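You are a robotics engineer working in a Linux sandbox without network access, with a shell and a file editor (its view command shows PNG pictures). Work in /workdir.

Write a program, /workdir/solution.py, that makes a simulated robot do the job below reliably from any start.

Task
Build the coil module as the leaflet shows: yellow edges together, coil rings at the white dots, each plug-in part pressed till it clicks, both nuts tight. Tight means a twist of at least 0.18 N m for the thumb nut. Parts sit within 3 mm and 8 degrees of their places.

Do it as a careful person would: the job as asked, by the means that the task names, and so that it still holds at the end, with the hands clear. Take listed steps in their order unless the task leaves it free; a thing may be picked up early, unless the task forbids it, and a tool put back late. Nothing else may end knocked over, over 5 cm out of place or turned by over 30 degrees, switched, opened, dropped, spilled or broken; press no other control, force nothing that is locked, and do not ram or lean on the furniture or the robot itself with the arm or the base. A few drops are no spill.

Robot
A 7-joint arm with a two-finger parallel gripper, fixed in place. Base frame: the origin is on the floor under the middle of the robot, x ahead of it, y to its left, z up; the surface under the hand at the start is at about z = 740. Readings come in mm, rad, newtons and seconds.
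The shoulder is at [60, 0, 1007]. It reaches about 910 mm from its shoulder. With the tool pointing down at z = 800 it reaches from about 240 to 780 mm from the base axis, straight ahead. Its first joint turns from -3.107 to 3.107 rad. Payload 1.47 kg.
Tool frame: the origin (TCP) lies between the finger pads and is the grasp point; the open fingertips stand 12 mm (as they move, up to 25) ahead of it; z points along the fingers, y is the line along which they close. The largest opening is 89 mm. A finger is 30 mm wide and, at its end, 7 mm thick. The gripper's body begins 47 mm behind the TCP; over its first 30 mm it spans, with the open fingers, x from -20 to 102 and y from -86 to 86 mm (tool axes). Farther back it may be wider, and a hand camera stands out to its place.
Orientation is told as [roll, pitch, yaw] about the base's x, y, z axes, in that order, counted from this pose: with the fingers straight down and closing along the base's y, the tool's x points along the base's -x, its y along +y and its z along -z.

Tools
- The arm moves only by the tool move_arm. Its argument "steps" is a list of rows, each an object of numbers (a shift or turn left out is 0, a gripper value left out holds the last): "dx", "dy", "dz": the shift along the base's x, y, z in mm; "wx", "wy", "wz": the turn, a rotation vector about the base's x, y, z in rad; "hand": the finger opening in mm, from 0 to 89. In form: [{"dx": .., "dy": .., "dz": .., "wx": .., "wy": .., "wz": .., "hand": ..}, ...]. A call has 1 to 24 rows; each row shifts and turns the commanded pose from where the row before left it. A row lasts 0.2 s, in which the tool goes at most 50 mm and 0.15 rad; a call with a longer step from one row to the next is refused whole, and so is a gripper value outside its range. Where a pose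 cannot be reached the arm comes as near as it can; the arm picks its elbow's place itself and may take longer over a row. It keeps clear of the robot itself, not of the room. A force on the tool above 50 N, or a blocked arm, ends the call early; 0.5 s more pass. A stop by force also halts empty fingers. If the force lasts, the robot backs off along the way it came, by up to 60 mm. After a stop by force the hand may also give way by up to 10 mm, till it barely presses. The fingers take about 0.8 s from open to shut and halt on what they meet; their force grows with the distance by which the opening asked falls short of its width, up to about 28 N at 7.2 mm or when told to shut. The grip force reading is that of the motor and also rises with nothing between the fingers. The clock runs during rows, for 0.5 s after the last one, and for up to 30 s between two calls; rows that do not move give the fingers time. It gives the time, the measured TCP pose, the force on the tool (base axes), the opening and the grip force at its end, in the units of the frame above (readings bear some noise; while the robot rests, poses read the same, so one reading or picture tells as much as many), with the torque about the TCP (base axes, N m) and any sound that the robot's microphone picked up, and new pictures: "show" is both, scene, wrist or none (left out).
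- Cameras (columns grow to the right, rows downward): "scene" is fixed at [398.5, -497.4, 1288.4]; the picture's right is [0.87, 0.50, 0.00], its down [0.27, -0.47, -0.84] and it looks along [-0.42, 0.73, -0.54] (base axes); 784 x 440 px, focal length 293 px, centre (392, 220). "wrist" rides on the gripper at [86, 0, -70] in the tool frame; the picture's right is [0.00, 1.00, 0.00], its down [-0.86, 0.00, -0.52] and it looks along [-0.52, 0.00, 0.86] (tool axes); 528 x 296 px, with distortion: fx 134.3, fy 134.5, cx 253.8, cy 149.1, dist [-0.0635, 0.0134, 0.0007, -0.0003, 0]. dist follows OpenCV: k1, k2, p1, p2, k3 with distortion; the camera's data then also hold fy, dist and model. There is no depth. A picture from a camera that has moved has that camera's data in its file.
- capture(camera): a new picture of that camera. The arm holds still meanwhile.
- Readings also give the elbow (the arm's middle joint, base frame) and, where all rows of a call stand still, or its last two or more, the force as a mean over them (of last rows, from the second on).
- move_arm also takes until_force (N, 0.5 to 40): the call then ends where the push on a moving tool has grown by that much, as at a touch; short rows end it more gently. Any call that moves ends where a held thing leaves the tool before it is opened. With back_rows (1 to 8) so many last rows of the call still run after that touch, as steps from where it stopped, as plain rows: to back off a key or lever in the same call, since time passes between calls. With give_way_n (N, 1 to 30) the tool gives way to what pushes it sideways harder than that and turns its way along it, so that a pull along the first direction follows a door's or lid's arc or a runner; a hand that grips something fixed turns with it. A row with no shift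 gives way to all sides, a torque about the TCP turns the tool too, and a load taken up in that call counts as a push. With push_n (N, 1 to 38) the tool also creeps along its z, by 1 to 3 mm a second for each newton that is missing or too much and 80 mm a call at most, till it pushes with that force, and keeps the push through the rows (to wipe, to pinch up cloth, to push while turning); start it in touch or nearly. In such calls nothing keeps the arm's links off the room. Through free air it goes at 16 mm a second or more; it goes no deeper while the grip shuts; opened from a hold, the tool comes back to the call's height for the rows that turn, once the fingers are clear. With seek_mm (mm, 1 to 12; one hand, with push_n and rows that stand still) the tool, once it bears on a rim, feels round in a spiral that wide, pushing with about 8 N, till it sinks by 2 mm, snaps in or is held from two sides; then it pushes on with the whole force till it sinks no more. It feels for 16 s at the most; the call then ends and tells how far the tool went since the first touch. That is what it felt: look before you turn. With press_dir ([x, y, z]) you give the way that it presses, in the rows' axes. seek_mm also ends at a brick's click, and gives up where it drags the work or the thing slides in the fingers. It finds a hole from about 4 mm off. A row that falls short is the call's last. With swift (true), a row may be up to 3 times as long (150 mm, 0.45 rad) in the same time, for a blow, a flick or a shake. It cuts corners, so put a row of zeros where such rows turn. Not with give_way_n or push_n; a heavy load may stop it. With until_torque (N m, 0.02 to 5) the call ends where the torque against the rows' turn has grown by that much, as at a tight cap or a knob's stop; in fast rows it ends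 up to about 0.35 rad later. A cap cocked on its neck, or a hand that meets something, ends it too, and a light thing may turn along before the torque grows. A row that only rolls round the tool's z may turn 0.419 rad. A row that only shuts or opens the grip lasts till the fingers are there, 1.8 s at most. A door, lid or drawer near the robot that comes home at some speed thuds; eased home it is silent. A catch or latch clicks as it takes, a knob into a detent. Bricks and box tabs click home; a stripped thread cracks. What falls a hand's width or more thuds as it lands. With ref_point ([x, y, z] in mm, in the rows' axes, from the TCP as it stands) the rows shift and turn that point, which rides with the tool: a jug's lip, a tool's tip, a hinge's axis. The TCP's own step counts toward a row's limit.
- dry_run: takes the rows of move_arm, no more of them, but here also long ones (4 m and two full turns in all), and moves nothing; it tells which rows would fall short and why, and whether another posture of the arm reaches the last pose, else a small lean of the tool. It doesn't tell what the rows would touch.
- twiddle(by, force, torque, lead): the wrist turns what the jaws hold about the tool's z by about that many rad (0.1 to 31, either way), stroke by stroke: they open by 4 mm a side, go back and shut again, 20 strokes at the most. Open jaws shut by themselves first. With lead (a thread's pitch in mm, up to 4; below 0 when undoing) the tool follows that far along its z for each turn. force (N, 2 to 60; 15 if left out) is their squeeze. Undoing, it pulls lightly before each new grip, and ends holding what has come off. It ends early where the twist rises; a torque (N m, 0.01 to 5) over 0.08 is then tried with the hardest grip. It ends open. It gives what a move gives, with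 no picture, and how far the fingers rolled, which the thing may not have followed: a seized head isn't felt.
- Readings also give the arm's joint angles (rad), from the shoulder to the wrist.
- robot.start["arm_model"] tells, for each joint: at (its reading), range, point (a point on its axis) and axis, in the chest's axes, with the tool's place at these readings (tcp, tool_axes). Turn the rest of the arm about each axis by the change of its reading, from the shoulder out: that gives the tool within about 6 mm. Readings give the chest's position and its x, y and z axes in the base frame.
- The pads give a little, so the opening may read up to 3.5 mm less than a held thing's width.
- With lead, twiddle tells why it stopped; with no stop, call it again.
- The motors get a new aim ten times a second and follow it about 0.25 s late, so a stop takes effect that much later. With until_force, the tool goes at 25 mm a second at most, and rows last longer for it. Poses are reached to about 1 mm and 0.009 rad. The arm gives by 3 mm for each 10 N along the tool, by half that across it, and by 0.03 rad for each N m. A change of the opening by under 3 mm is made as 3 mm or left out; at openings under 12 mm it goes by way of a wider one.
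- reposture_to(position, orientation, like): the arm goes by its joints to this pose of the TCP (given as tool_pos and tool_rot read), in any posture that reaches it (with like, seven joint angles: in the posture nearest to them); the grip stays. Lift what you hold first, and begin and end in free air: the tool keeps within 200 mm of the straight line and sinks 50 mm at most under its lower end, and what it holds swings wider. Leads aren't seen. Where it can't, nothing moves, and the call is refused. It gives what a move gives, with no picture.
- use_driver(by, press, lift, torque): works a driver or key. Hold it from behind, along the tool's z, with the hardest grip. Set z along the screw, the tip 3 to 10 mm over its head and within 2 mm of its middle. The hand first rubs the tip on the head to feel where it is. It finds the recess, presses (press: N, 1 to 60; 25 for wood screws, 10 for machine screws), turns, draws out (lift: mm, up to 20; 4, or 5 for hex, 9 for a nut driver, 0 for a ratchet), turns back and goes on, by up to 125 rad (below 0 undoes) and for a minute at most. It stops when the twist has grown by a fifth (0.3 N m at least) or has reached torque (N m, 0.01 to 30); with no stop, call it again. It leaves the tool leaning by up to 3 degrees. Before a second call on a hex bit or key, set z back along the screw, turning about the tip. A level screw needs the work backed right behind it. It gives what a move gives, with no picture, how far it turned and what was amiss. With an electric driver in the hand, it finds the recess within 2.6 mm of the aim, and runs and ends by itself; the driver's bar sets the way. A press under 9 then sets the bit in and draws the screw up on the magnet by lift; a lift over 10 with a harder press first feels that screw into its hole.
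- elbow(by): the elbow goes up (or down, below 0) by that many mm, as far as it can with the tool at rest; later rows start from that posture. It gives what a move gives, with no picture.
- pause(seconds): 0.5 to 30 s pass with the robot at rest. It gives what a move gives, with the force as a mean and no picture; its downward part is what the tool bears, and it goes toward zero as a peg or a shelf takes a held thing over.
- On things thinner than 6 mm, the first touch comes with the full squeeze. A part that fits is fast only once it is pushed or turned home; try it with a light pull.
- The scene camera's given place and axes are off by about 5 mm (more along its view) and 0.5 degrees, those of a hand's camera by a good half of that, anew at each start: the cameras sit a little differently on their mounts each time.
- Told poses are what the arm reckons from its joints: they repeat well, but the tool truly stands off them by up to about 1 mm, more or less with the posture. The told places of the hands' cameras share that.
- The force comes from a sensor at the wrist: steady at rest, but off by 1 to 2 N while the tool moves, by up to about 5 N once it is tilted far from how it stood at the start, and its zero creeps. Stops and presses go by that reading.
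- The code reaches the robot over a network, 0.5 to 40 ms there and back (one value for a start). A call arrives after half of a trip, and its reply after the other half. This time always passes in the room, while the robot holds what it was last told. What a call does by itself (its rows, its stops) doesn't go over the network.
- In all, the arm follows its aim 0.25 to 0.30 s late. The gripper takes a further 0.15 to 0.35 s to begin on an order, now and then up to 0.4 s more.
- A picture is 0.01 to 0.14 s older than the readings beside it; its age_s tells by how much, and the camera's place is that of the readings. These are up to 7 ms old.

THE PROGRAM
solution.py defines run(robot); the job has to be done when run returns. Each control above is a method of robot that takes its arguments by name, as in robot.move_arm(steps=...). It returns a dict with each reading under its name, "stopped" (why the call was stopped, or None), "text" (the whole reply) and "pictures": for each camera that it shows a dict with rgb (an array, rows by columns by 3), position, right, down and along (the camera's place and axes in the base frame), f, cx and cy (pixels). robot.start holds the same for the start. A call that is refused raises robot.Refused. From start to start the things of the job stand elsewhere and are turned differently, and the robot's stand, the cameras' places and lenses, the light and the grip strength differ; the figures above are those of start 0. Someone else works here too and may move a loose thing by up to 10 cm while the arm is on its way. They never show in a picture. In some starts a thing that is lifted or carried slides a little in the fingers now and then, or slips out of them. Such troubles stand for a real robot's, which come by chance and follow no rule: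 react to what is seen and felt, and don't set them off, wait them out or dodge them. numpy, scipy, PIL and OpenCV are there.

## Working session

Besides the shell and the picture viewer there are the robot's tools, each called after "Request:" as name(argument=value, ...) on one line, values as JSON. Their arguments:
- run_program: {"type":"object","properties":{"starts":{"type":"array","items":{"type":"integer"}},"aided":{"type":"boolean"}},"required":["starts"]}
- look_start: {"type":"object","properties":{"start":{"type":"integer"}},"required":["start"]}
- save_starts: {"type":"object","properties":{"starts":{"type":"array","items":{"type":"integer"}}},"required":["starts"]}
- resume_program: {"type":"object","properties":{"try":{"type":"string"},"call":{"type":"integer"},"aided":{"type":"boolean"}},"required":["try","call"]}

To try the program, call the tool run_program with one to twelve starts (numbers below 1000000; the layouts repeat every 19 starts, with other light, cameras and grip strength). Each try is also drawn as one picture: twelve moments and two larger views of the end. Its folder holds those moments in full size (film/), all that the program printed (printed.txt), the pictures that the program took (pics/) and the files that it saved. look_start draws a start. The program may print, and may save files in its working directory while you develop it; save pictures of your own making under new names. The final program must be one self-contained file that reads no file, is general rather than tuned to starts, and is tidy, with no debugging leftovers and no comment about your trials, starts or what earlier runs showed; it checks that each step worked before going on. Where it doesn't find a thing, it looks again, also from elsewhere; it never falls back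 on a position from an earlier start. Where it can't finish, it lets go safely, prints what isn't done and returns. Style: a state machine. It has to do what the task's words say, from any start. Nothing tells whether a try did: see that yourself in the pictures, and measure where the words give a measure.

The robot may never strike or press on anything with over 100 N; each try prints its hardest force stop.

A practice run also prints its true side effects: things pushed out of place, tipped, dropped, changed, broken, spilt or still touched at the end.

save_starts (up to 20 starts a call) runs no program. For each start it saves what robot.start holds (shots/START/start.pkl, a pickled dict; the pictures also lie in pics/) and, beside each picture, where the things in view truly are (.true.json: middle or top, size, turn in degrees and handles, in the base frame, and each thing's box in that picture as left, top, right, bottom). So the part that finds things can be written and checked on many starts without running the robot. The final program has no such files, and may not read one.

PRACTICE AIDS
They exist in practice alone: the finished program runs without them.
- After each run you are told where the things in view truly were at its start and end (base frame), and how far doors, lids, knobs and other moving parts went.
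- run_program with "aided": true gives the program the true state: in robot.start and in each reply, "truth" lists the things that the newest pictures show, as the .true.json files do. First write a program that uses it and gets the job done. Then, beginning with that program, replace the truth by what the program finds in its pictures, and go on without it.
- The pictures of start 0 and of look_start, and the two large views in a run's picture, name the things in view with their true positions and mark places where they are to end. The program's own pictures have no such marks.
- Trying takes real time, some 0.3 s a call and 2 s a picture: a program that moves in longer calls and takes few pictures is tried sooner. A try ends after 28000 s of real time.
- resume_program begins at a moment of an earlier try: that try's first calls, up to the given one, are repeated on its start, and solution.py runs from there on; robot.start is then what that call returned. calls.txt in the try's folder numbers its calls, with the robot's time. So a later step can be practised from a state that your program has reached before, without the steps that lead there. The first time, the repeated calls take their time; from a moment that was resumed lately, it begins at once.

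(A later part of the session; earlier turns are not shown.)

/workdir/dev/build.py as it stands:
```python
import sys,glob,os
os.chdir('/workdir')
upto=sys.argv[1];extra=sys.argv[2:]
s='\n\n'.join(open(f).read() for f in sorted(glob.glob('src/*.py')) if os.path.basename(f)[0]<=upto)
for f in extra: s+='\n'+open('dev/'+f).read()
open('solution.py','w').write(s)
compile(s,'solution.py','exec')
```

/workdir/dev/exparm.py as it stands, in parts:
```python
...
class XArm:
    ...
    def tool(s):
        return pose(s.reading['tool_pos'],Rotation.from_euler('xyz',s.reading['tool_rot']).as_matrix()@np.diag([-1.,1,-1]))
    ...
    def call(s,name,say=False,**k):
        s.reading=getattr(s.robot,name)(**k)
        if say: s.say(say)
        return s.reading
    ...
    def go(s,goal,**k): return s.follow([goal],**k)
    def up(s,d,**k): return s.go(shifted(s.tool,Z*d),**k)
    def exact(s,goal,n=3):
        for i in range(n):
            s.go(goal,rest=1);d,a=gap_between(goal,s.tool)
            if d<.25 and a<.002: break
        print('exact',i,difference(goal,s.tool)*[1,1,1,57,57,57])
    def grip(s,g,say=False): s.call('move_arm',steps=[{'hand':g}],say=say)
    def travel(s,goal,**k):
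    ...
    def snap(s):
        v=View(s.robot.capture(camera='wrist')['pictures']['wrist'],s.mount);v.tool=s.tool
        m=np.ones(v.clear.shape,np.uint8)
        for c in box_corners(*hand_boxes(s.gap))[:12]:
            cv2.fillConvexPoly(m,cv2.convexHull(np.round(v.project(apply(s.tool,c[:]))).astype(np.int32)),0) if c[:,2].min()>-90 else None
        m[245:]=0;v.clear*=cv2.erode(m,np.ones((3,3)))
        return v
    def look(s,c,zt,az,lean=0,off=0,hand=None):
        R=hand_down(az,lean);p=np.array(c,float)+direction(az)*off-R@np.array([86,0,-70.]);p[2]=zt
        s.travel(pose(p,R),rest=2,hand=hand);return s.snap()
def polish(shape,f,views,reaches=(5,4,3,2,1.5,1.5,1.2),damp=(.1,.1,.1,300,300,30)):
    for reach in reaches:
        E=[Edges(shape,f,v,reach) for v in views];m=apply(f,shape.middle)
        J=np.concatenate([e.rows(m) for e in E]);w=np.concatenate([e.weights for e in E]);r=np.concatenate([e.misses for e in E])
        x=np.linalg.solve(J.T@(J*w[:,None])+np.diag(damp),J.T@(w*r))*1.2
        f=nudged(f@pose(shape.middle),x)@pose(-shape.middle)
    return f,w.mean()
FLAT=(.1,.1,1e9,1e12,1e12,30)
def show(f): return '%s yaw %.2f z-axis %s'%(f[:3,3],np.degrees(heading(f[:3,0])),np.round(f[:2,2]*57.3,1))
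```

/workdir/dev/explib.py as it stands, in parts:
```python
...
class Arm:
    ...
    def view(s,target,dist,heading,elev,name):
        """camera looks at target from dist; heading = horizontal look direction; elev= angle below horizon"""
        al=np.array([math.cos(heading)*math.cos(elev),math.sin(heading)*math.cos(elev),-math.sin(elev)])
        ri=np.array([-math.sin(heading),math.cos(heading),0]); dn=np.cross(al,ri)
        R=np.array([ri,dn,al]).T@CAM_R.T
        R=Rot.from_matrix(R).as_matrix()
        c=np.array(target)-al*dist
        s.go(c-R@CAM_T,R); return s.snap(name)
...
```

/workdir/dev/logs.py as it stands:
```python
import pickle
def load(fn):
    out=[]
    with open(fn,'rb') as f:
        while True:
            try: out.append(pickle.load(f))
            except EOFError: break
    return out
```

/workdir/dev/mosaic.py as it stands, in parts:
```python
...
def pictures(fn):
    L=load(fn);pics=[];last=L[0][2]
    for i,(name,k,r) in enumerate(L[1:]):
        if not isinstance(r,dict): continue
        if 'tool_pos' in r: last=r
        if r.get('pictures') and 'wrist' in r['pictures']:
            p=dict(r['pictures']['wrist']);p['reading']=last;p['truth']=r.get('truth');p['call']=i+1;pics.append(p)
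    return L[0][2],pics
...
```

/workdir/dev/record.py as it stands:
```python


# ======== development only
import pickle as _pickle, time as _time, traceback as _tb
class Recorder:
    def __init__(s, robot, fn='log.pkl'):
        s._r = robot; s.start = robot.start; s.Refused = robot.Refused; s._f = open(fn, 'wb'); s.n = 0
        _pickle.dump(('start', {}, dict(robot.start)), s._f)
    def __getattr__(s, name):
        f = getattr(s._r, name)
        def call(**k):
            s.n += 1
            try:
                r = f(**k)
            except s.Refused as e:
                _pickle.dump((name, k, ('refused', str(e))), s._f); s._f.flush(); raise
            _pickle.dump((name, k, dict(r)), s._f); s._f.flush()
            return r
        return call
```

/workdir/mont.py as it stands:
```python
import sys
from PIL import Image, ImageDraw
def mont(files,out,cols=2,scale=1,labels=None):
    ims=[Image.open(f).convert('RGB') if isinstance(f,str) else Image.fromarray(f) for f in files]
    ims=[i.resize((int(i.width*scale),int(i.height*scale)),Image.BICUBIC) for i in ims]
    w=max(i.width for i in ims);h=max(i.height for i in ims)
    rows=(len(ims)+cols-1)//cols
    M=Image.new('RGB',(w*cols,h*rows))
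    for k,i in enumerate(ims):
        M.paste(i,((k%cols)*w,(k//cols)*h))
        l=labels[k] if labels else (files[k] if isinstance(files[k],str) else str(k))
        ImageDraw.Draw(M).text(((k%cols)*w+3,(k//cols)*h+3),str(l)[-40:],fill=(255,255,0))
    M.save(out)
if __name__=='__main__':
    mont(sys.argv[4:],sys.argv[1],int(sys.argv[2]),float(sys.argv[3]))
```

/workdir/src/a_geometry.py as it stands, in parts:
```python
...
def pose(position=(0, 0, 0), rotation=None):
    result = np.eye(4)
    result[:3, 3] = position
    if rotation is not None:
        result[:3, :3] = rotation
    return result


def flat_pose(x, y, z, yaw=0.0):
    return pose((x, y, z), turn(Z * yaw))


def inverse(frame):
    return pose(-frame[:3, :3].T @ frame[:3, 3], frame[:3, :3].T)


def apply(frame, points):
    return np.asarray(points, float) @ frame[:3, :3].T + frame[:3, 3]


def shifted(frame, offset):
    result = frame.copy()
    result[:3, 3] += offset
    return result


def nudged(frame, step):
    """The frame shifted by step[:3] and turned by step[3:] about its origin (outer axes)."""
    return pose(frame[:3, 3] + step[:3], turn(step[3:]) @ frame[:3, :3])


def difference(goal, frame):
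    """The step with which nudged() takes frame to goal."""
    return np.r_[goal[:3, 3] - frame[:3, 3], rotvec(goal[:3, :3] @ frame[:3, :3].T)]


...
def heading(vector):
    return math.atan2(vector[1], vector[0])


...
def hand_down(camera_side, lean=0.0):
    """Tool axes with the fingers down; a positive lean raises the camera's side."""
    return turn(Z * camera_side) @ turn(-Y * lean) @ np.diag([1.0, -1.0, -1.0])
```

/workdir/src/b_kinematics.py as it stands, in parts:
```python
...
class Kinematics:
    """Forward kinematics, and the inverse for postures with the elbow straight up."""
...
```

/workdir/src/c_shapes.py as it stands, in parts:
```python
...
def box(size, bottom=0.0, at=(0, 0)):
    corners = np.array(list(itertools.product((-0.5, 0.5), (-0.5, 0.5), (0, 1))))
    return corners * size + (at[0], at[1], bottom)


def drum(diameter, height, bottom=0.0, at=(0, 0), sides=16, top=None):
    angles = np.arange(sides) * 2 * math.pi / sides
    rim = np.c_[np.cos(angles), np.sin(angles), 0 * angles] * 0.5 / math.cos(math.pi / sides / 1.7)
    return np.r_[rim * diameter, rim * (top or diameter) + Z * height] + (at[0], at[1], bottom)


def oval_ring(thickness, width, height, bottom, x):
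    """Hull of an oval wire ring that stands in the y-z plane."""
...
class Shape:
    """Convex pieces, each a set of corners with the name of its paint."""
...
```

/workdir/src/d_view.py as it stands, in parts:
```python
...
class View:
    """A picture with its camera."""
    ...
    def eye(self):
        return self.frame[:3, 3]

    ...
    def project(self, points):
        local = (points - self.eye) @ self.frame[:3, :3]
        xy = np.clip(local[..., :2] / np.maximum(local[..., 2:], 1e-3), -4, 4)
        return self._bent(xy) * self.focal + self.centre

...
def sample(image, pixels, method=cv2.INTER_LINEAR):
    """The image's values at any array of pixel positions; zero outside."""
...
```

View /workdir/v/a.png

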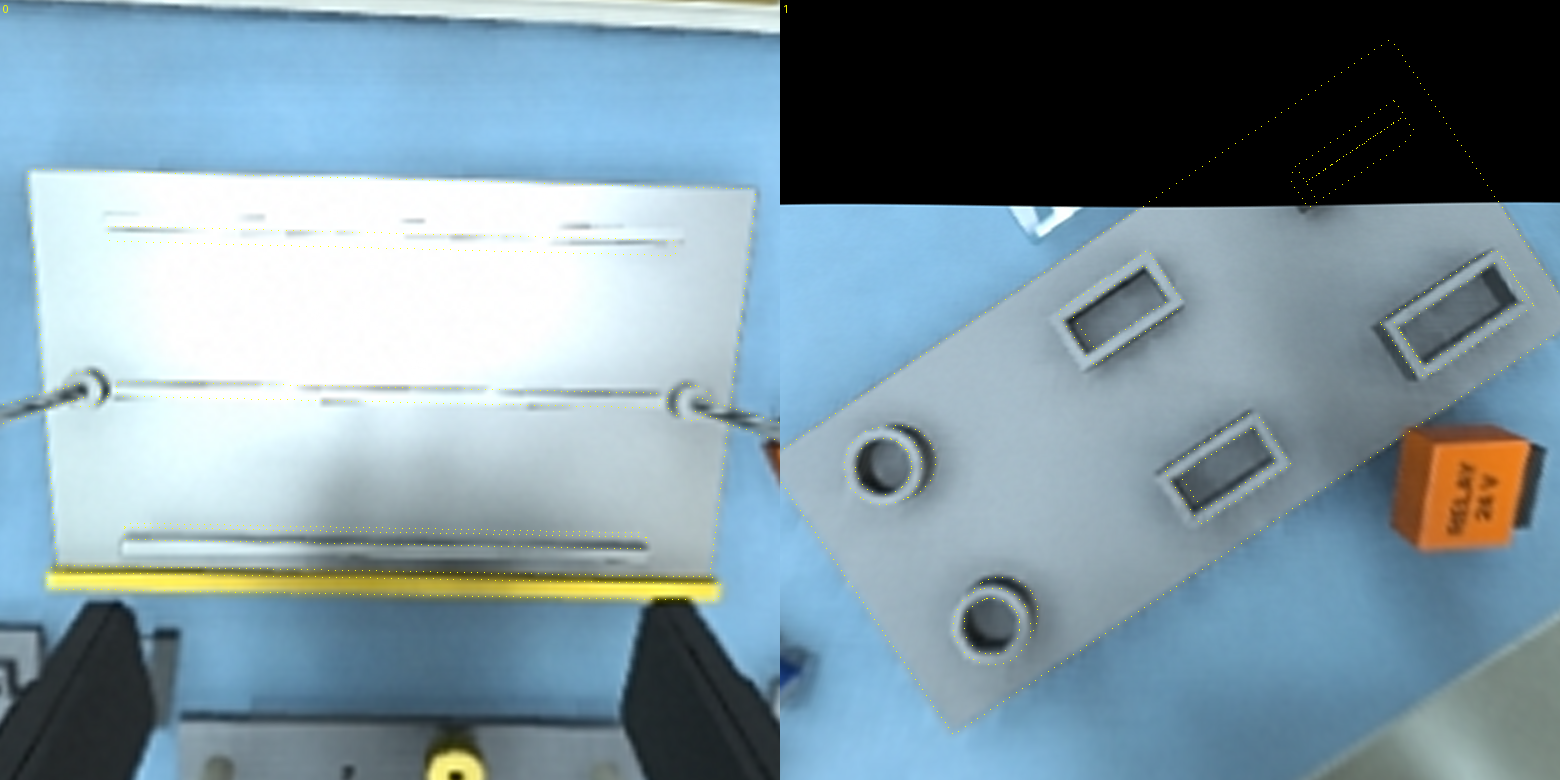

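```bash
cd /workdir && export OMP_NUM_THREADS=1 && cat >> dev/base.py <<'EOF'
def top(view,frame,z,w,h,res,grid=10,at=(0,0)):
    xs=np.arange(-w/2,w/2,res)+res/2+at[0];ys=-(np.arange(-h/2,h/2,res)+res/2)+at[1]
    P=np.stack(np.broadcast_arrays(xs[None],ys[:,None],z),-1)
    im=np.ascontiguousarray(np.clip(sample(view.image,view.project(apply(frame,P)),cv2.INTER_CUBIC),0,255).astype(np.uint8))
    if grid:
        for x in range(-500,500,grid):
            for y in range(-500,500,grid):
                u,v=int((x-at[0]+w/2)/res),int((h/2-y+at[1])/res)
                if 0<=u<im.shape[1] and 0<=v<im.shape[0]: cv2.circle(im,(u,v),2 if x%50==0 and y%50==0 else 0,(255,0,0),-1)
    return im
EOF
python - <<'EOF'
import sys;sys.path.insert(0,'dev')
from base import *
mount=pickle.load(open('dev/mount11b.pkl','rb'))
st,pics=pictures('runs/012_start11/log.pkl');V=[View(p,mount) for p in pics]
f=flat_pose(497.14,79.6,740,np.radians(-44.87))
mont([top(V[i],f,17.2,210,100,.28) for i in (16,17,18,19)],'v/a.png',2)
EOF
```

```text
(no output)
```

View /workdir/v/a.png

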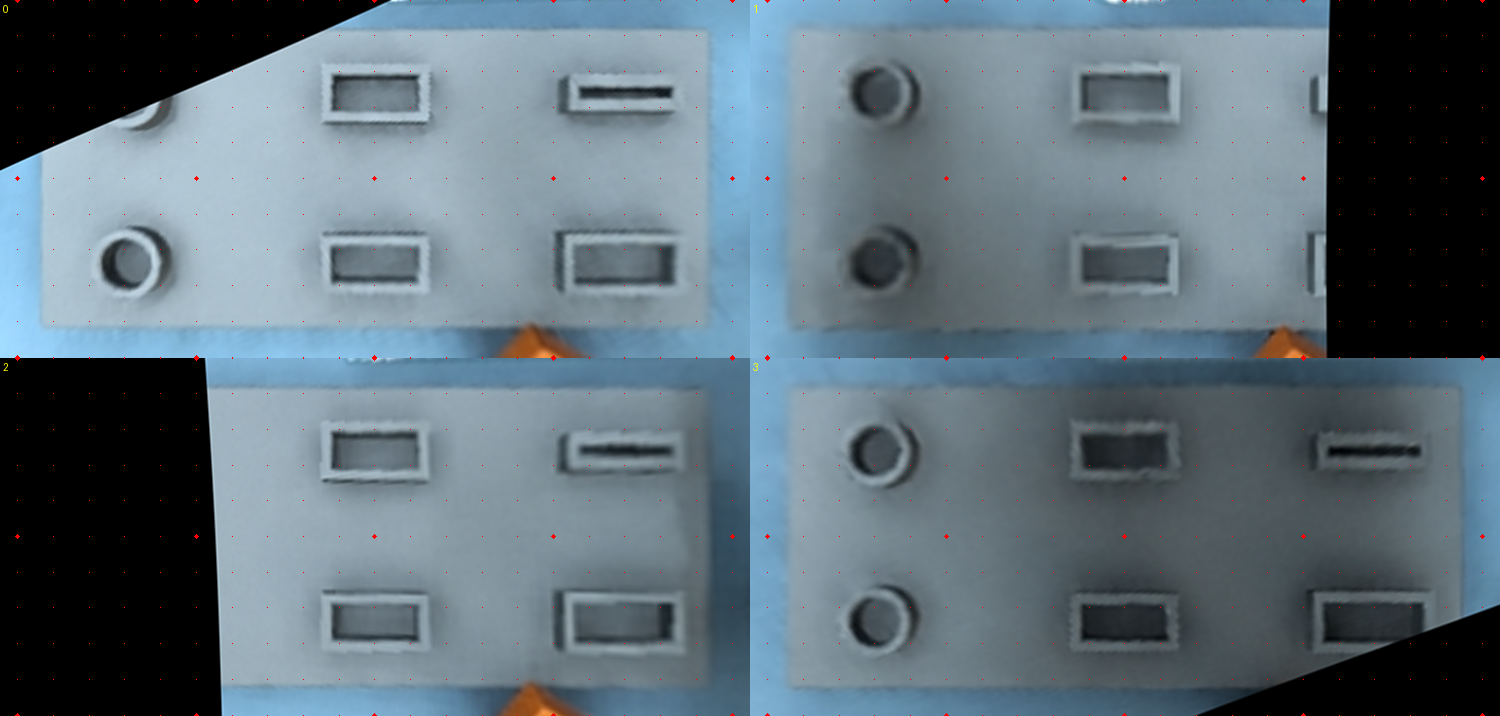

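```bash
cd /workdir && cat > src/f_models.py <<'EOF'
# ---------------------------------------------------------------- the things of the job (mm)

FILM = 0.05                      # thickness of a printed mark or of the outline of an opening
STUD_X, STUD_TOP = 124.0, 113.0
BOARD_THICKNESS = 2.0
SOCKET_HEIGHT = 8.0
BOARD_LEVEL = 16.0               # the board's underside on the chassis
COIL_PLACES = [(x, y) for x in (-80, 80) for y in (-51, -17, 17, 51)]
SOCKETS = {"coil": COIL_PLACES, "capacitor": [(-33, 1), (33, 1)], "relay": [(-26, 51), (26, 51)],
           "terminal": [(26, -50)], "fuse": [(-26, -50)]}
FUSE_SLOT = (70, 24, 10)         # on the tray
RACK_POCKETS = [(x, y) for x in (-93, -31, 31, 93) for y in (-24, 24)]
RING_X = 19.0


def pocket(outer, inner, height, bottom, at, paint):
    """A rim with its opening; round if the sizes are numbers."""
    if np.ndim(outer) == 0:
        return [(drum(outer, height, bottom, at), paint), (drum(inner, FILM, bottom + height, at), None)]
    return [(box((*outer, height), bottom, at), paint), (box((*inner, FILM), bottom + height, at), None)]


def board_shape():
    top = BOARD_THICKNESS
    pieces = [(box((270, 150, top)), "green"), (box((270, 6.7, FILM), top, (0, -71.65)), "yellow"),
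              (box((19, 38, 32), top), "black")]
    rims = {"coil": ((52.3, 13.8), (46.3, 8.2), "white"), "capacitor": (18.4, 12.8, "black"),
            "relay": ((29.2, 13.4), (23.4, 8.0), "black"), "terminal": ((32.4, 14.4), (26.8, 9.0), "green"),
            "fuse": ((32.8, 10.0), (25.0, 2.6), "red")}
    for kind, (outer, inner, paint) in rims.items():
        for at in SOCKETS[kind]:
            pieces += pocket(outer, inner, SOCKET_HEIGHT, top, at, paint)
    pieces += [(drum(8.4, FILM, top, (x + 19.5, y - 12.1), 12), "white") for x, y in COIL_PLACES]
    pieces += [(drum(17, FILM, top, (x, 0)), "yellow") for x in (-STUD_X, STUD_X)]
    return Shape(*pieces)


def chassis_shape():
    pieces = [(box((288, 165, 10), 0, (0, 3.5)), "grey"), (box((289.6, 7.7, 16.2), 0, (0, -83.1)), "yellow")]
    pieces += [(box((223, 5.5, 6), 10, (0, y)), "grey") for y in (-66, 0, 66)]
    for x in (-STUD_X, STUD_X):
        pieces += [(drum(5.8, STUD_TOP - 10, 10, (x, 0), 8), None), (drum(14.4, 6, 10, (x, 0), 12), "grey")]
    return Shape(*pieces)


def tray_shape():
    pieces = [(box((197.5, 88, 10)), "grey")]
    for y in (-24, 24):
        pieces += pocket(19.5, 14, 7.2, 10, (-70, y), "grey") + pocket((30, 15.8), (24.5, 10.5), 7.2, 10, (0, y), "grey")
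    pieces += pocket((31.5, 9.6), (26, 3.6), 7.2, 10, FUSE_SLOT[:2], "grey")
    return Shape(*pieces, *pocket((34, 16.8), (28.5, 11.4), 7.2, 10, (70, -24), "grey"))


def rack_shape():
    pockets = [pocket((54.3, 16.7), (48.7, 11.5), 7.2, 10, at, "grey") for at in RACK_POCKETS]
    return Shape((box((257, 88, 10)), "grey"), *itertools.chain(*pockets))


SHAPES = {
    "chassis": chassis_shape(), "board": board_shape(), "tray": tray_shape(), "rack": rack_shape(),
    "holder": Shape((box((217, 47, 10)), "grey"), *[(drum(5, 10, 10, (x, 0), 8), None) for x in (-28, 28)]),
    "cover": Shape((box((274, 130, 3)), "pane"), (box((58, 13.4, 23), 3), "black")),
    "coil": Shape((box((45.8, 7.8, 11.4)), "dark"),
                  *[(drum(1.4, 29.4, 11.4, (x, 0), 6), None) for x in (-RING_X, 0, RING_X)],
                  (oval_ring(6.7, 18, 29, 38, RING_X), "black")),
    "capacitor": Shape((drum(18, 30, 9), "blue"), (drum(12, 9), "dark")),
    "relay": Shape((box((28.9, 12.5, 26), 8), "orange"), (box((22.4, 7.2, 8)), "dark")),
    "terminal": Shape((box((31, 14, 17), 9), "green"), (box((26.4, 8.2, 9)), "green"),
                      *[(box((4, FILM, 5), 13.3, (x, -7.03)), "dark") for x in (-10.6, -3.5, 3.5, 10.6)]),
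    "fuse": Shape((box((29, 6.9, 17.4), 8), "red"), (box((29, 8.5, 3.6), 25.4), "red"),
                  *[(box((8.1, 1, 8), 0, (x, 0)), None) for x in (-8, 8)]),
    "sleeve": Shape((drum(14.6, 76), "white"), (drum(7.3, FILM, 76), None)),
    "nut": Shape((drum(26, 10, 6), "yellow"), (drum(14, 6), "yellow"), (drum(6.6, FILM, 16), None)),
}
EOF
cat > dev/exp2.py <<'EOF'
MOUNT=nudged(np.eye(4),np.array([-0.4,-2.59,2.67,-0.09/57,0.4/57,0.1/57]))
def run(robot):
    a=XArm(Recorder(robot),MOUNT)
    ch=flat_pose(413.9,403.18,740,np.radians(-42.70));b=flat_pose(206.3,648.1,759,np.radians(-51.85))
    G=pose((0,0,40),hand_down(np.pi/2))   # camera toward the board's back
    T=b@G
    a.travel(shifted(T,Z*90),hand=36,rest=1)
    v=a.snap();b,s=polish(SHAPES['board'],b,[v],damp=FLAT);print('board',show(b),s)
    T=b@G;a.go(shifted(T,Z*25));a.go(T,until_force=5,step=10,say='down')
    a.grip(0,say='shut');a.up(25,step=12,say='lift');a.up(95,rest=2,say='up')
    v=a.snap();h,s=polish(SHAPES['board'],a.tool@inverse(G),[v]);H=inverse(h)@a.tool;print('in hand',difference(H,G)*[1,1,1,57,57,57],s)
    goal=ch@pose((0,0,16))
    a.travel(shifted(goal@H,Z*125));a.exact(shifted(goal@H,Z*102))
    v=a.snap();h,s=polish(SHAPES['board'],a.tool@inverse(H),[v]);H=inverse(h)@a.tool;print('in hand',difference(H,G)*[1,1,1,57,57,57],s)
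    a.exact(shifted(goal@H,Z*102))
    a.go(shifted(goal@H,Z*85),until_force=4,step=2,say='on studs')
    print(show(a.tool@inverse(H)))
    if a.reading['stopped']: a.snap();return
    a.go(shifted(goal@H,Z*10),until_force=6,step=8,say='slide')
    a.go(shifted(goal@H,-Z*4),until_force=5,step=2,say='seat');print(show(a.tool@inverse(H)))
    a.grip(36,say='open');a.up(110,hand=89)
    c=ch[:3,3];az0=heading(c-a.kin.shoulder);V=[]
    for d,l in ((0,.25),(1.2,.1),(2.3,.0),(-1.2,.1),(-2.3,0)):
        a.travel(pose((c[0]-20,c[1]-20,880),hand_down(az0+d,l)),rest=2);V.append(a.snap())
    b,s=polish(SHAPES['board'],goal,V);print('board',show(b),s)
    a.travel(pose((300,450,930),hand_down(1.1)))
EOF
python dev/build.py f record.py exparm.py exp2.py && python -c "import solution"
```

```text
(no output)
```

Request:
run_program(starts=[11], aided=true)

```text
start 11: the program ran to its end; ended at 54 s after 35 calls; force stops 0; side effects: none; picture: runs/013_start11/film.png
truly, at the start (base frame, mm): module chassis middle [414.0, 403.0, 796.0], turned -43.0 degrees; circuit board middle [206.0, 648.0, 776.0], turned -52.0 degrees; spacer sleeve middle [237.0, 323.0, 788.0], turned -43.0 degrees; spacer sleeve middle [369.0, 201.0, 788.0], turned -43.0 degrees; guard cover middle [670.0, 173.0, 767.0], turned 44.0 degrees; plug-in coil middle [-57.0, 477.0, 745.0], turned -43.0 degrees; plug-in coil middle [-1.0, 438.0, 747.0], turned -49.0 degrees; plug-in coil middle [73.0, 395.0, 752.0], turned -103.0 degrees; plug-in coil middle [146.0, 358.0, 750.0], turned -117.0 degrees; plug-in coil middle [37.0, 600.0, 752.0], turned 38.0 degrees; plug-in coil middle [92.0, 521.0, 783.0], turned -43.0 degrees; plug-in coil middle [138.0, 479.0, 783.0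], turned -43.0 degrees; plug-in coil middle [229.0, 393.0, 752.0], turned -141.0 degrees; capacitor middle [400.0, 185.0, 749.0], turned -18.0 degrees; capacitor middle [316.0, 125.0, 749.0], turned -70.0 degrees; relay middle [534.0, 264.0, 746.0], turned -12.0 degrees
truly, at the end (base frame, mm): module chassis middle [414.0, 403.0, 796.0], turned -43.0 degrees; circuit board middle [414.0, 403.0, 776.0], turned -43.0 degrees; spacer sleeve middle [237.0, 323.0, 788.0], turned -43.0 degrees; spacer sleeve middle [369.0, 201.0, 788.0], turned -43.0 degrees; guard cover middle [670.0, 173.0, 767.0], turned 44.0 degrees; plug-in coil middle [-57.0, 477.0, 745.0], turned -43.0 degrees; plug-in coil middle [-1.0, 438.0, 747.0], turned -49.0 degrees; plug-in coil middle [73.0, 395.0, 752.0], turned -103.0 degrees; plug-in coil middle [146.0, 358.0, 750.0], turned -117.0 degrees; plug-in coil middle [37.0, 600.0, 752.0], turned 38.0 degrees; plug-in coil middle [92.0, 521.0, 783.0], turned -43.0 degrees; plug-in coil middle [138.0, 479.0, 783.0], turned -43.0 degrees; plug-in coil middle [229.0, 393.0, 752.0], turned -141.0 degrees; capacitor middle [400.0, 185.0, 749.0], turned -18.0 degrees; capacitor middle [316.0, 125.0, 749.0], turned -70.0 degrees; relay middle [534.0, 264.0, 746.0], turned -12.0 degrees
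board [207.12 648.15 759.  ] yaw -51.81 z-axis [0. 0.] 0.5447672033939139
down t8 [207.7 648.2 797.9] F [ 0.2 -0.1  0.1] M [ 0.02  0.04 -0.01] gap 36.5 0.0 | 
shut t9 [207.5 648.2 799.1] F [-0.2 -1.   1.4] M [ 0.04 -0.23 -0.08] gap 20.0 27.8 | mean force: [0.13, 0.0, 0.29]
lift t10 [207.5 647.7 822.8] F [ 0.2  0.3 -2.3] M [-0.06  0.03  0.  ] gap 20.0 28.2 | 
up t11 [207.4 648.2 918.4] F [ 0.2  0.1 -2.4] M [ 0.    0.03 -0.01] gap 20.0 27.6 | mean force: [0.0, -0.25, -1.9]
in hand [-0.14 -0.05 -0.57  0.1   0.1  -0.11] 0.5278643031427788
exact 2 [ 0.76  0.74 -0.27 -0.01 -0.    0.11]
in hand [-0.15 -0.66  1.53  2.37  0.04 -0.18] 0.25919197182899506
exact 2 [ 0.04 -0.11 -0.07  0.02 -0.11  0.1 ]
on studs t22 [413.6 403.2 882.7] F [ 0.2  0.1 -2.1] M [-0.03  0.02 -0.01] gap 20.0 27.9 | 
[414.08 403.57 841.16] yaw -42.80 z-axis [0.1 0. ]
slide t26 [413.5 402.4 807.6] F [ 0.1  0.  -2.3] M [ 0.    0.03 -0.02] gap 20.0 28.2 | 
seat t27 [413.8 402.6 806. ] F [ 0.  -0.2 -1. ] M [-0.14 -0.03 -0.02] gap 20.0 27.4 | stopped in row 4: the force on the tool changed by as much as was asked; the commanded pose now lies on the row's line, as far along as the tool got
[414.2  402.76 764.46] yaw -42.63 z-axis [0.2 0.3]
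open t28 [413.8 402.7 806.1] F [ 0.  -0.1  0.1] M [ 0.01  0.01 -0.02] gap 35.7 0.0 | mean force: [0.21, -0.05, -0.53]
elbow [ 1.34  0.23 -0.48  2.06  0.02  0.84  1.21] -> [ 1.34  0.23 -0.48  2.06  0.02  0.84  1.21] want [ 0.89  0.21  0.    2.06 -0.13  0.85  1.32] dt 0.8
elbow [ 1.38  0.26 -0.56  2.02  0.17  0.9   2.18] -> [ 1.38  0.26 -0.56  2.02  0.17  0.9   2.18] want [0.85 0.23 0.   2.02 0.   0.89 2.3 ] dt 0.8
board [414.15 403.43 758.74] yaw -42.71 z-axis [0.4 0.5] 0.54604194268133
```

```bash
cd /workdir && python - <<'EOF'
import sys;sys.path.insert(0,'dev')
from base import *
st,pics=pictures('runs/013_start11/log.pkl')
mont([p['rgb'] for p in pics[:6]],'v/a.png',3)
L=load('runs/013_start11/log.pkl')
cmd=np.array(L[0][2]['tool_pos'],float)
for i,(n,k,r) in enumerate(L[1:24]):
    if n=='move_arm':
        d=sum(np.array([s.get(x,0) for x in('dx','dy','dz')]) for s in k['steps']);cmd+=d
        print(i+1,len(k['steps']),d,'meas-cmd',np.array(r['tool_pos'])-cmd,r['time'])
print(open('runs/013_start11/calls.txt').read()[-600:])
EOF
```

```text
1 20 [-200.6  427.4 -170.4] meas-cmd [-0.1 -0.4  0. ] 4.8
3 2 [  0.92   0.45 -65.  ] meas-cmd [-0.32 -0.35  0.5 ] 6.0
4 3 [  0.22  -0.05 -25.5 ] meas-cmd [ 0.27 -0.29 -0.6 ] 7.5
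5 1 [0 0 0] meas-cmd [ 0.07 -0.29  0.6 ] 8.8
6 3 [ 0.  0. 25.] meas-cmd [ 0.07 -0.79 -0.7 ] 9.9
7 4 [ 0.  0. 95.] meas-cmd [-0.03 -0.29 -0.1 ] 11.3
9 9 [ 206.36 -244.96    2.03] meas-cmd [-0.6   0.07 -0.23] 14.0
10 2 [  0.56  -0.36 -22.87] meas-cmd [ 0.14 -0.27 -0.47] 14.9
11 2 [-0.74  0.34  0.23] meas-cmd [ 1.07  0.39 -0.2 ] 15.9
12 2 [-0.94 -0.66 -0.27] meas-cmd [ 0.31 -0.35  0.06] 16.8
14 2 [0.34 0.29 1.83] meas-cmd [ 0.07 -0.34  0.33] 18.1
15 2 [ 0.24 -0.01 -0.27] meas-cmd [ 0.13 -0.13 -0.51] 19.0
16 2 [-0.06 -0.21  0.83] meas-cmd [ 0.09 -0.03 -0.44] 19.9
17 9 [  0.04  -0.11 -17.07] meas-cmd [ 0.35  0.38 -0.28] 22.2
18 10 [ -0.26  -0.41 -75.17] meas-cmd [ 0.51 -0.01 -0.21] 25.8
19 8 [ -0.16   0.39 -14.07] meas-cmd [ 0.97 -0.2  12.25] 27.0
20 1 [0 0 0] meas-cmd [ 0.97 -0.1  12.35] 28.1
21 3 [  0.   0. 110.] meas-cmd [ 0.47 -0.   12.45] 29.7
22 4 [-19.4  -19.62 -36.2 ] meas-cmd [ 0.77  0.02 12.75] 31.1
.0 s move_arm
4 7.5 s move_arm
5 8.8 s move_arm
6 9.9 s move_arm
7 11.3 s move_arm
8 11.3 s capture
9 14.0 s move_arm
10 14.9 s move_arm
11 15.9 s move_arm
12 16.8 s move_arm
13 16.8 s capture
14 18.1 s move_arm
15 19.0 s move_arm
16 19.9 s move_arm
17 22.2 s move_arm
18 25.8 s move_arm
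19 27.0 s move_arm
20 28.1 s move_arm
21 29.7 s move_arm
22 31.1 s move_arm
23 31.1 s capture
24 33.8 s move_arm
25 33.8 s capture
26 36.4 s move_arm
27 36.4 s capture
28 42.1 s move_arm
29 43.4 s move_arm
30 44.2 s elbow
31 44.2 s capture
32 46.8 s move_arm
33 47.6 s elbow
34 47.6 s capture
35 53.6 s move_arm
```

View /workdir/v/a.png

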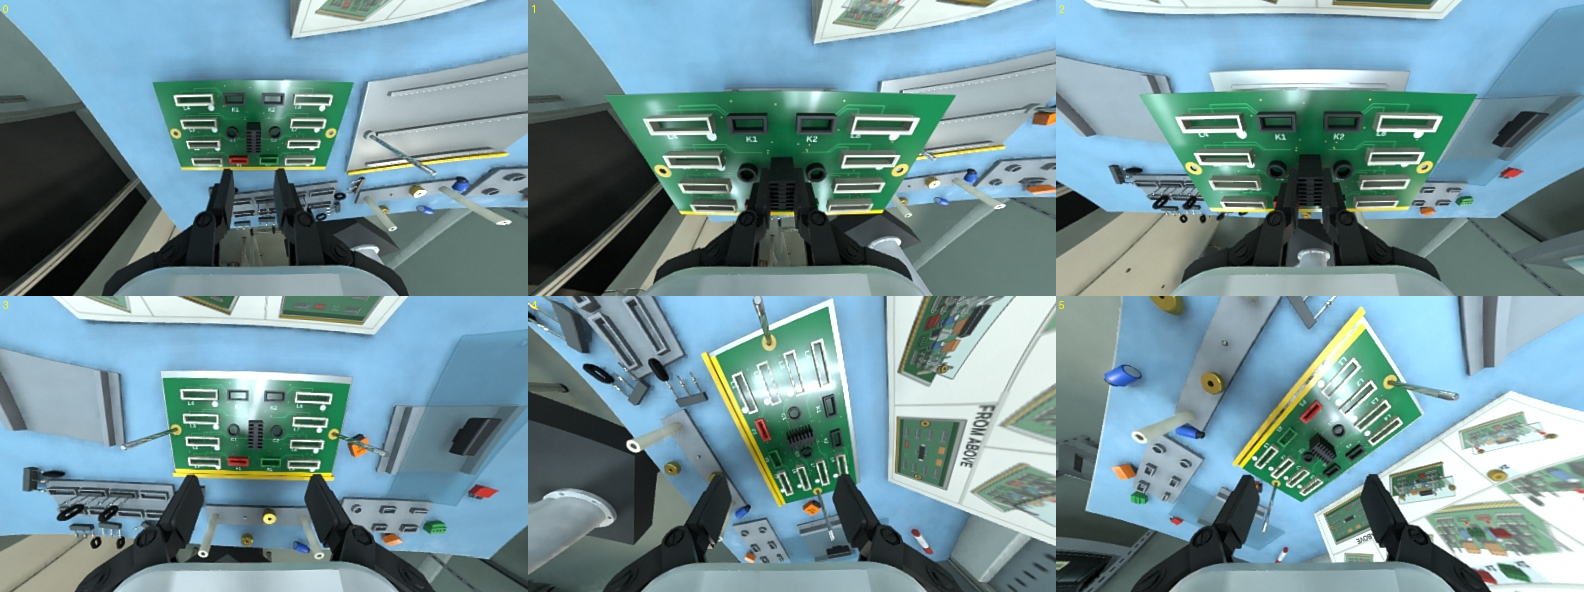

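```bash
cd /workdir && export OMP_NUM_THREADS=1 && cat >> dev/base.py <<'EOF'
exec(open('dev/exparm.py').read())
def tool_of(r): return pose(r['tool_pos'],Rotation.from_euler('xyz',r['tool_rot']).as_matrix()@np.diag([-1.,1,-1]))
def xview(p,mount):
    class R: 
        start={}
        def capture(s,**k): return {'pictures':{'wrist':p}}
    a=XArm(R(),mount);a.reading=p['reading'];return a.snap()
M11=pickle.load(open('dev/mount11b.pkl','rb'))
EOF
python - <<'EOF'
import sys;sys.path.insert(0,'dev')
from base import *
st,pics=pictures('runs/013_start11/log.pkl')
G=pose((0,0,40),hand_down(np.pi/2))
for i in (1,2):
    v=xview(pics[i],M11);out=[]
    for dz in (0,-4,-8):
      for dy in (-4,0,4):
        f0=v.tool@inverse(G)@pose((0,dy,dz))
        out.append(polish(SHAPES['board'],f0,[v],reaches=(6,5,5,4,4,3,3,2,1.5,1.5,1.2)))
    f,s=max(out,key=lambda o:o[1]);print(s,difference(inverse(v.tool@inverse(G))@f,np.eye(4))*[1,1,1,57,57,57])
EOF
```

```text
0.5284583871789025 [ 0.2  -0.04  0.57 -0.11 -0.1   0.11]
0.543396820311471 [ 0.05 -0.19 -3.97  0.01  0.03  0.08]
```

```bash
cd /workdir && export OMP_NUM_THREADS=1 && python - <<'EOF'
import pickle,json,numpy as np
st=pickle.load(open('shots/11/start.pkl','rb'))
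def pl(o):
    if isinstance(o,dict): return {k:pl(v) for k,v in o.items()}
    return np.asarray(o).tolist()
open('dev/st11.py','w').write('ST=%r\n'%{'arm_model':pl(st['arm_model']),'chest position':pl(st['chest position'])}+'''
MOUNT=nudged(np.eye(4),np.array([-0.4,-2.59,2.67,-0.09/57,0.4/57,0.1/57]))
def arm11(robot):
    a=XArm(Recorder(robot),MOUNT);a.kin=Kinematics(ST);return a
BOARD=flat_pose(414.1,403.4,759,np.radians(-42.71))
def best_of(shape,frames,views,**k): return max((polish(shape,f,views,**k) for f in frames),key=lambda o:o[1])
def in_hand(a,kind,G):
    v=a.snap();h,s=best_of(SHAPES[kind],[shifted(a.tool@inverse(G),-Z*d) for d in (0,3,6)],[v],reaches=(3,3,2,2,1.5,1.2),damp=(.1,.1,.1,3000,3000,3000))
    H=inverse(h)@a.tool;print('in hand',difference(h,a.tool@inverse(G))*[1,1,1,57,57,57],'%.2f'%s);return H,v
''')
EOF
cat > dev/exp3.py <<'EOF'
def run(robot):
    a=arm11(robot);C=SHAPES['coil']
    V=[a.look((115,500,0),860,1.45+d,0,0) for d in (1.2,-1.2,0)]
    cs=[polish(C,flat_pose(x,y,750,np.radians(-43)),V,damp=(.1,.1,1e5,1e6,1e6,300)) for x,y in((92,521),(138,479))]
    for f,s in cs: print(show(f),s)
    for (f,s),G,op,place in ((cs[1],pose((RING_X,0,44+25),hand_down(np.pi/2)),18,(-80,51)),(cs[0],pose((-8,0,12.5+25),hand_down(np.pi)),14,(80,51))):
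        T=f@G
        a.travel(shifted(T,Z*100),hand=op);a.go(shifted(T,Z*60));a.go(T,until_force=4,step=10,say='down')
        a.grip(0,say='shut');a.up(20,step=10,say='lift');a.up(110,rest=2)
        H,v=in_hand(a,'coil',G)
        goal=BOARD@pose((*place,2))
        a.travel(shifted(goal@G,Z*110));a.go(shifted(goal@G,Z*13),rest=2)
        H,v=in_hand(a,'coil',G)
        b,s=polish(SHAPES['board'],BOARD,[v],damp=FLAT);print('board',show(b),s)
        a.exact(shifted(goal@G,Z*11))
        a.go(shifted(goal@G,-Z*3),until_force=4,step=1.5,say='touch');print(show(inverse(BOARD)@a.tool@inverse(G)))
        for n in (8,14,20,28):
            a.call('move_arm',steps=[{}]*4,push_n=n,say='push %d'%n);print(show(inverse(BOARD)@a.tool@inverse(G)))
        a.snap();a.up(6,say='relax')
        a.grip(op,say='open');a.up(130)
    V=[a.look(BOARD[:3,3],880,.85+d,0,0) for d in (1.2,-1.2,0)]
    for place in((-80,51),(80,51)):
        f,s=polish(C,BOARD@pose((*place,2)),V);print(show(inverse(BOARD)@f),s)
EOF
python dev/build.py f record.py exparm.py st11.py exp3.py && python -c "import solution"
```

```text
(no output)
```

Request:
resume_program(try="013_start11", call=35, aided=true)

```text
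start 11: the program ran to its end; ended at 128 s after 56 calls; force stops 0; side effects: none; picture: runs/014_start11/film.png
truly, at the start (base frame, mm): module chassis middle [414.0, 403.0, 796.0], turned -43.0 degrees; circuit board middle [206.0, 648.0, 776.0], turned -52.0 degrees; spacer sleeve middle [237.0, 323.0, 788.0], turned -43.0 degrees; spacer sleeve middle [369.0, 201.0, 788.0], turned -43.0 degrees; guard cover middle [670.0, 173.0, 767.0], turned 44.0 degrees; plug-in coil middle [-57.0, 477.0, 745.0], turned -43.0 degrees; plug-in coil middle [-1.0, 438.0, 747.0], turned -49.0 degrees; plug-in coil middle [73.0, 395.0, 752.0], turned -103.0 degrees; plug-in coil middle [146.0, 358.0, 750.0], turned -117.0 degrees; plug-in coil middle [37.0, 600.0, 752.0], turned 38.0 degrees; plug-in coil middle [92.0, 521.0, 783.0], turned -43.0 degrees; plug-in coil middle [138.0, 479.0, 783.0], turned -43.0 degrees; plug-in coil middle [229.0, 393.0, 752.0], turned -141.0 degrees; capacitor middle [400.0, 185.0, 749.0], turned -18.0 degrees; capacitor middle [316.0, 125.0, 749.0], turned -70.0 degrees; relay middle [534.0, 264.0, 746.0], turned -12.0 degrees
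truly, at the end (base frame, mm): module chassis middle [414.0, 403.0, 796.0], turned -43.0 degrees; circuit board middle [414.0, 403.0, 776.0], turned -43.0 degrees; spacer sleeve middle [237.0, 323.0, 788.0], turned -43.0 degrees; spacer sleeve middle [369.0, 201.0, 788.0], turned -43.0 degrees; guard cover middle [670.0, 173.0, 767.0], turned 44.0 degrees; plug-in coil middle [-57.0, 477.0, 745.0], turned -43.0 degrees; plug-in coil middle [-1.0, 438.0, 747.0], turned -49.0 degrees; plug-in coil middle [73.0, 395.0, 752.0], turned -103.0 degrees; plug-in coil middle [146.0, 358.0, 750.0], turned -117.0 degrees; plug-in coil middle [37.0, 600.0, 752.0], turned 38.0 degrees; plug-in coil middle [508.0, 387.0, 795.0], turned -43.0 degrees; plug-in coil middle [392.0, 498.0, 795.0], turned -43.0 degrees; plug-in coil middle [229.0, 393.0, 752.0], turned -141.0 degrees; capacitor middle [400.0, 185.0, 749.0], turned -18.0 degrees; capacitor middle [316.0, 125.0, 749.0], turned -70.0 degrees; relay middle [534.0, 264.0, 746.0], turned -12.0 degrees
   0.37 0.06] gap 6.7 28.0 | mean force: [-0.85, -4.18, 11.66]
[-79.44  52.72   7.57] yaw -0.27 z-axis [ 0.5 -0.2]
push 20 t86 [405.4 483.4 829. ] F [-1.9 -5.6 17.8] M [-0.22  0.28  0.08] gap 6.7 27.8 | mean force: [-1.09, -4.3, 13.95] heard: snap
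[-79.79  53.16   1.04] yaw -0.22 z-axis [ 0.1 -0.2]
push 28 t87 [408.1 486.6 827.3] F [-0.5 -3.5 24.8] M [-0.12  0.11  0.02] gap 6.7 27.0 | mean force: [-1.63, -4.55, 22.84]
[-80.05  58.43  -0.63] yaw -0.16 z-axis [ 0.2 -1.1]
relax t88 [407.8 486.1 827.4] F [ 1.8  0.4 15.6] M [ 0.14 -0.02 -0.02] gap 6.7 28.2 | 
open t89 [408.4 486.2 827.5] F [ 0.2 -0.2 -0.1] M [ 0.03  0.04 -0.02] gap 18.0 0.0 | mean force: [-0.18, -0.29, 0.57]
down t97 [ 86.2 525.3 784.5] F [0.2 0.  0.1] M [ 0.    0.02 -0.01] gap 13.9 0.0 | 
shut t98 [ 86.  525.6 786. ] F [ 0.1 -0.3  2.8] M [ 0.01  0.05 -0.01] gap 2.3 25.2 | mean force: [-0.04, -0.2, 1.79]
lift t99 [ 86.1 525.  804.9] F [ 0.2  0.3 -0.4] M [-0.03  0.03 -0.02] gap 2.3 24.7 | 
in hand [ 0.82 -0.14  1.43 -0.16  0.15  0.08] 0.92
in hand [-1.5   0.7   3.87  0.05  0.24  0.12] 0.53
board [414.37 403.97 759.  ] yaw -42.44 z-axis [0. 0.] 0.4492709755822436
exact 2 [ 0.9  -0.06  0.1  -0.21  0.19 -0.02]
touch t110 [501.7 392.1 805.7] F [1.3 1.1 1. ] M [ 0.06 -0.08  0.  ] gap 2.3 25.0 | stopped in row 5: the force on the tool changed by as much as was asked; the commanded pose now lies on the row's line, as far along as the tool got
[79.92 51.19  9.18] yaw 0.02 z-axis [ 0.2 -0.1]
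push 8 t112 [501.7 392.3 802.9] F [-0.3 -0.7  6.4] M [-0.04 -0.06 -0.02] gap 2.3 24.9 | mean force: [0.14, -0.29, 5.14]
[79.82 51.32  6.38] yaw -0.09 z-axis [ 0.1 -0.1]
push 14 t113 [501.7 392.4 797.2] F [-1.9 -2.2 11.1] M [-0.1   0.03 -0.03] gap 2.3 24.3 | mean force: [-1.19, -1.37, 8.27] heard: snap
[79.75 51.4   0.68] yaw -0.09 z-axis [ 0.1 -0.1]
push 20 t114 [502.5 392.7 796.9] F [-6.2 -4.4 20.7] M [-0.2   0.09 -0.05] gap 2.3 24.8 | mean force: [-5.05, -4.24, 18.35]
[80.14 52.24  0.38] yaw -0.09 z-axis [ 0.1 -0.2]
push 28 t115 [502.9 393.1 796.8] F [-8.3 -7.  28.3] M [-0.25  0.2  -0.08] gap 2.3 24.8 | mean force: [-7.83, -6.34, 26.32]
[80.16 52.82  0.28] yaw -0.20 z-axis [ 0.1 -0.3]
relax t116 [502.8 393.  796.9] F [-3.8 -2.6 17.6] M [-0.06  0.13 -0.04] gap 2.3 24.6 | 
open t118 [502.1 392.2 797.2] F [ 0.1  0.1 -0.1] M [-0.01  0.    0.  ] gap 13.9 0.1 | mean force: [0.31, 0.1, 0.26]
[-76.28  48.5   11.94] yaw 0.02 z-axis [1. 3.] 0.44043278006873743
[78.09 50.23  5.2 ] yaw 0.88 z-axis [0.1 0.2] 0.3797436777435373
```

```bash
cd /workdir && head -14 runs/014_start11/printed.txt | cut -c1-230; python - <<'EOF'
import sys;sys.path.insert(0,'dev')
from base import *
st,pics=pictures('runs/014_start11/log.pkl')
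print(len(pics))
mont([pics[i]['rgb'][20:250,110:400] for i in (3,4,5,6,7,8,9,10,11)],'v/a.png',3,1.8)
L=load('runs/014_start11/log.pkl')
print([r['text'] for n,k,r in L[1:] if 'heard' in r.get('text','')][0], [list(r.keys()) for n,k,r in L[1:] if 'heard' in r.get('text','')][0])
EOF
```

```text
[ 92.59 520.81 750.  ] yaw -42.60 z-axis [ 0.1 -0.1] 0.4936261327488056
[138.42 478.56 750.  ] yaw -42.58 z-axis [ 0.1 -0.1] 0.527045906953214
down t70 [152.  465.3 818.2] F [0.1 0.1 0.2] M [-0.02  0.01 -0.01] gap 17.7 0.1 | 
shut t71 [151.9 465.3 818.2] F [0.1 0.1 0.2] M [-0.01  0.01 -0.01] gap 6.4 27.7 | mean force: [0.0, 0.13, 0.21]
lift t72 [152.1 465.8 838.2] F [ 0.2  0.2 -0.1] M [-0.03  0.03 -0.01] gap 6.4 27.9 | 
in hand [-0.02  0.8   1.4   0.59  1.49 -0.9 ] 0.47
in hand [-0.43  0.74  0.85  0.67  0.35 -0.17] 0.38
board [414.72 403.49 759.  ] yaw -42.68 z-axis [-0.  0.] 0.5212442251779872
exact 2 [ 0.97 -0.05  0.2   0.    0.    0.39]
touch t82 [403.8 482.7 837.2] F [ 0.2 -0.1  0.7] M [ 0.    0.05 -0.01] gap 6.4 27.5 | stopped in row 6: the force on the tool changed by as much as was asked; the commanded pose now lies on the row's line, as far along as the tool
[-80.36  51.39   9.2 ] yaw -0.33 z-axis [0. 0.]
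push 8 t83 [404.6 482.6 836.5] F [-0.7 -2.6  7.5] M [0.02 0.2  0.03] gap 6.7 27.6 | mean force: [-0.72, -2.16, 6.1]
[-80.04  51.98   8.6 ] yaw -0.27 z-axis [ 0.3 -0.1]
push 14 t84 [405.7 482.5 835.4] F [-0.3 -3.9 12.6] M [0.   0.37 0.06] gap 6.7 28.0 | mean force: [-0.85, -4.18, 11.66]
12
time: 85.6
tool_pos: [405.4, 483.4, 829.0]
tool_rot: [-0.002, 0.003, -2.32]
contact_force: [-1.9, -5.6, 17.8]
mean force: [-1.09, -4.3, 13.95]
moment: [-0.22, 0.28, 0.08]
finger_gap: 6.7
finger_force: 27.8
joint angles: [1.197, 0.585, -0.298, 1.67, 0.208, 0.913, -0.002]
elbow: [149.0, 183.9, 1224.2]
joints allow a turn about the tool's z of: [3.491, -3.665]
chest position: [-0.1, -0.5, 1007.1]
chest axes: [[1.0, 0.0, 0.0003], [0.0, 1.0, 0.0004], [-0.0003, -0.0004, 1.0]]
heard: snap ['stopped', 'text', 'time', 'tool_pos', 'tool_rot', 'contact_force', 'mean force', 'moment', 'finger_gap', 'finger_force', 'joint angles', 'elbow', "joints allow a turn about the tool's z of", 'chest position', 'chest axes', 'heard', 'truth', 'pictures']
```

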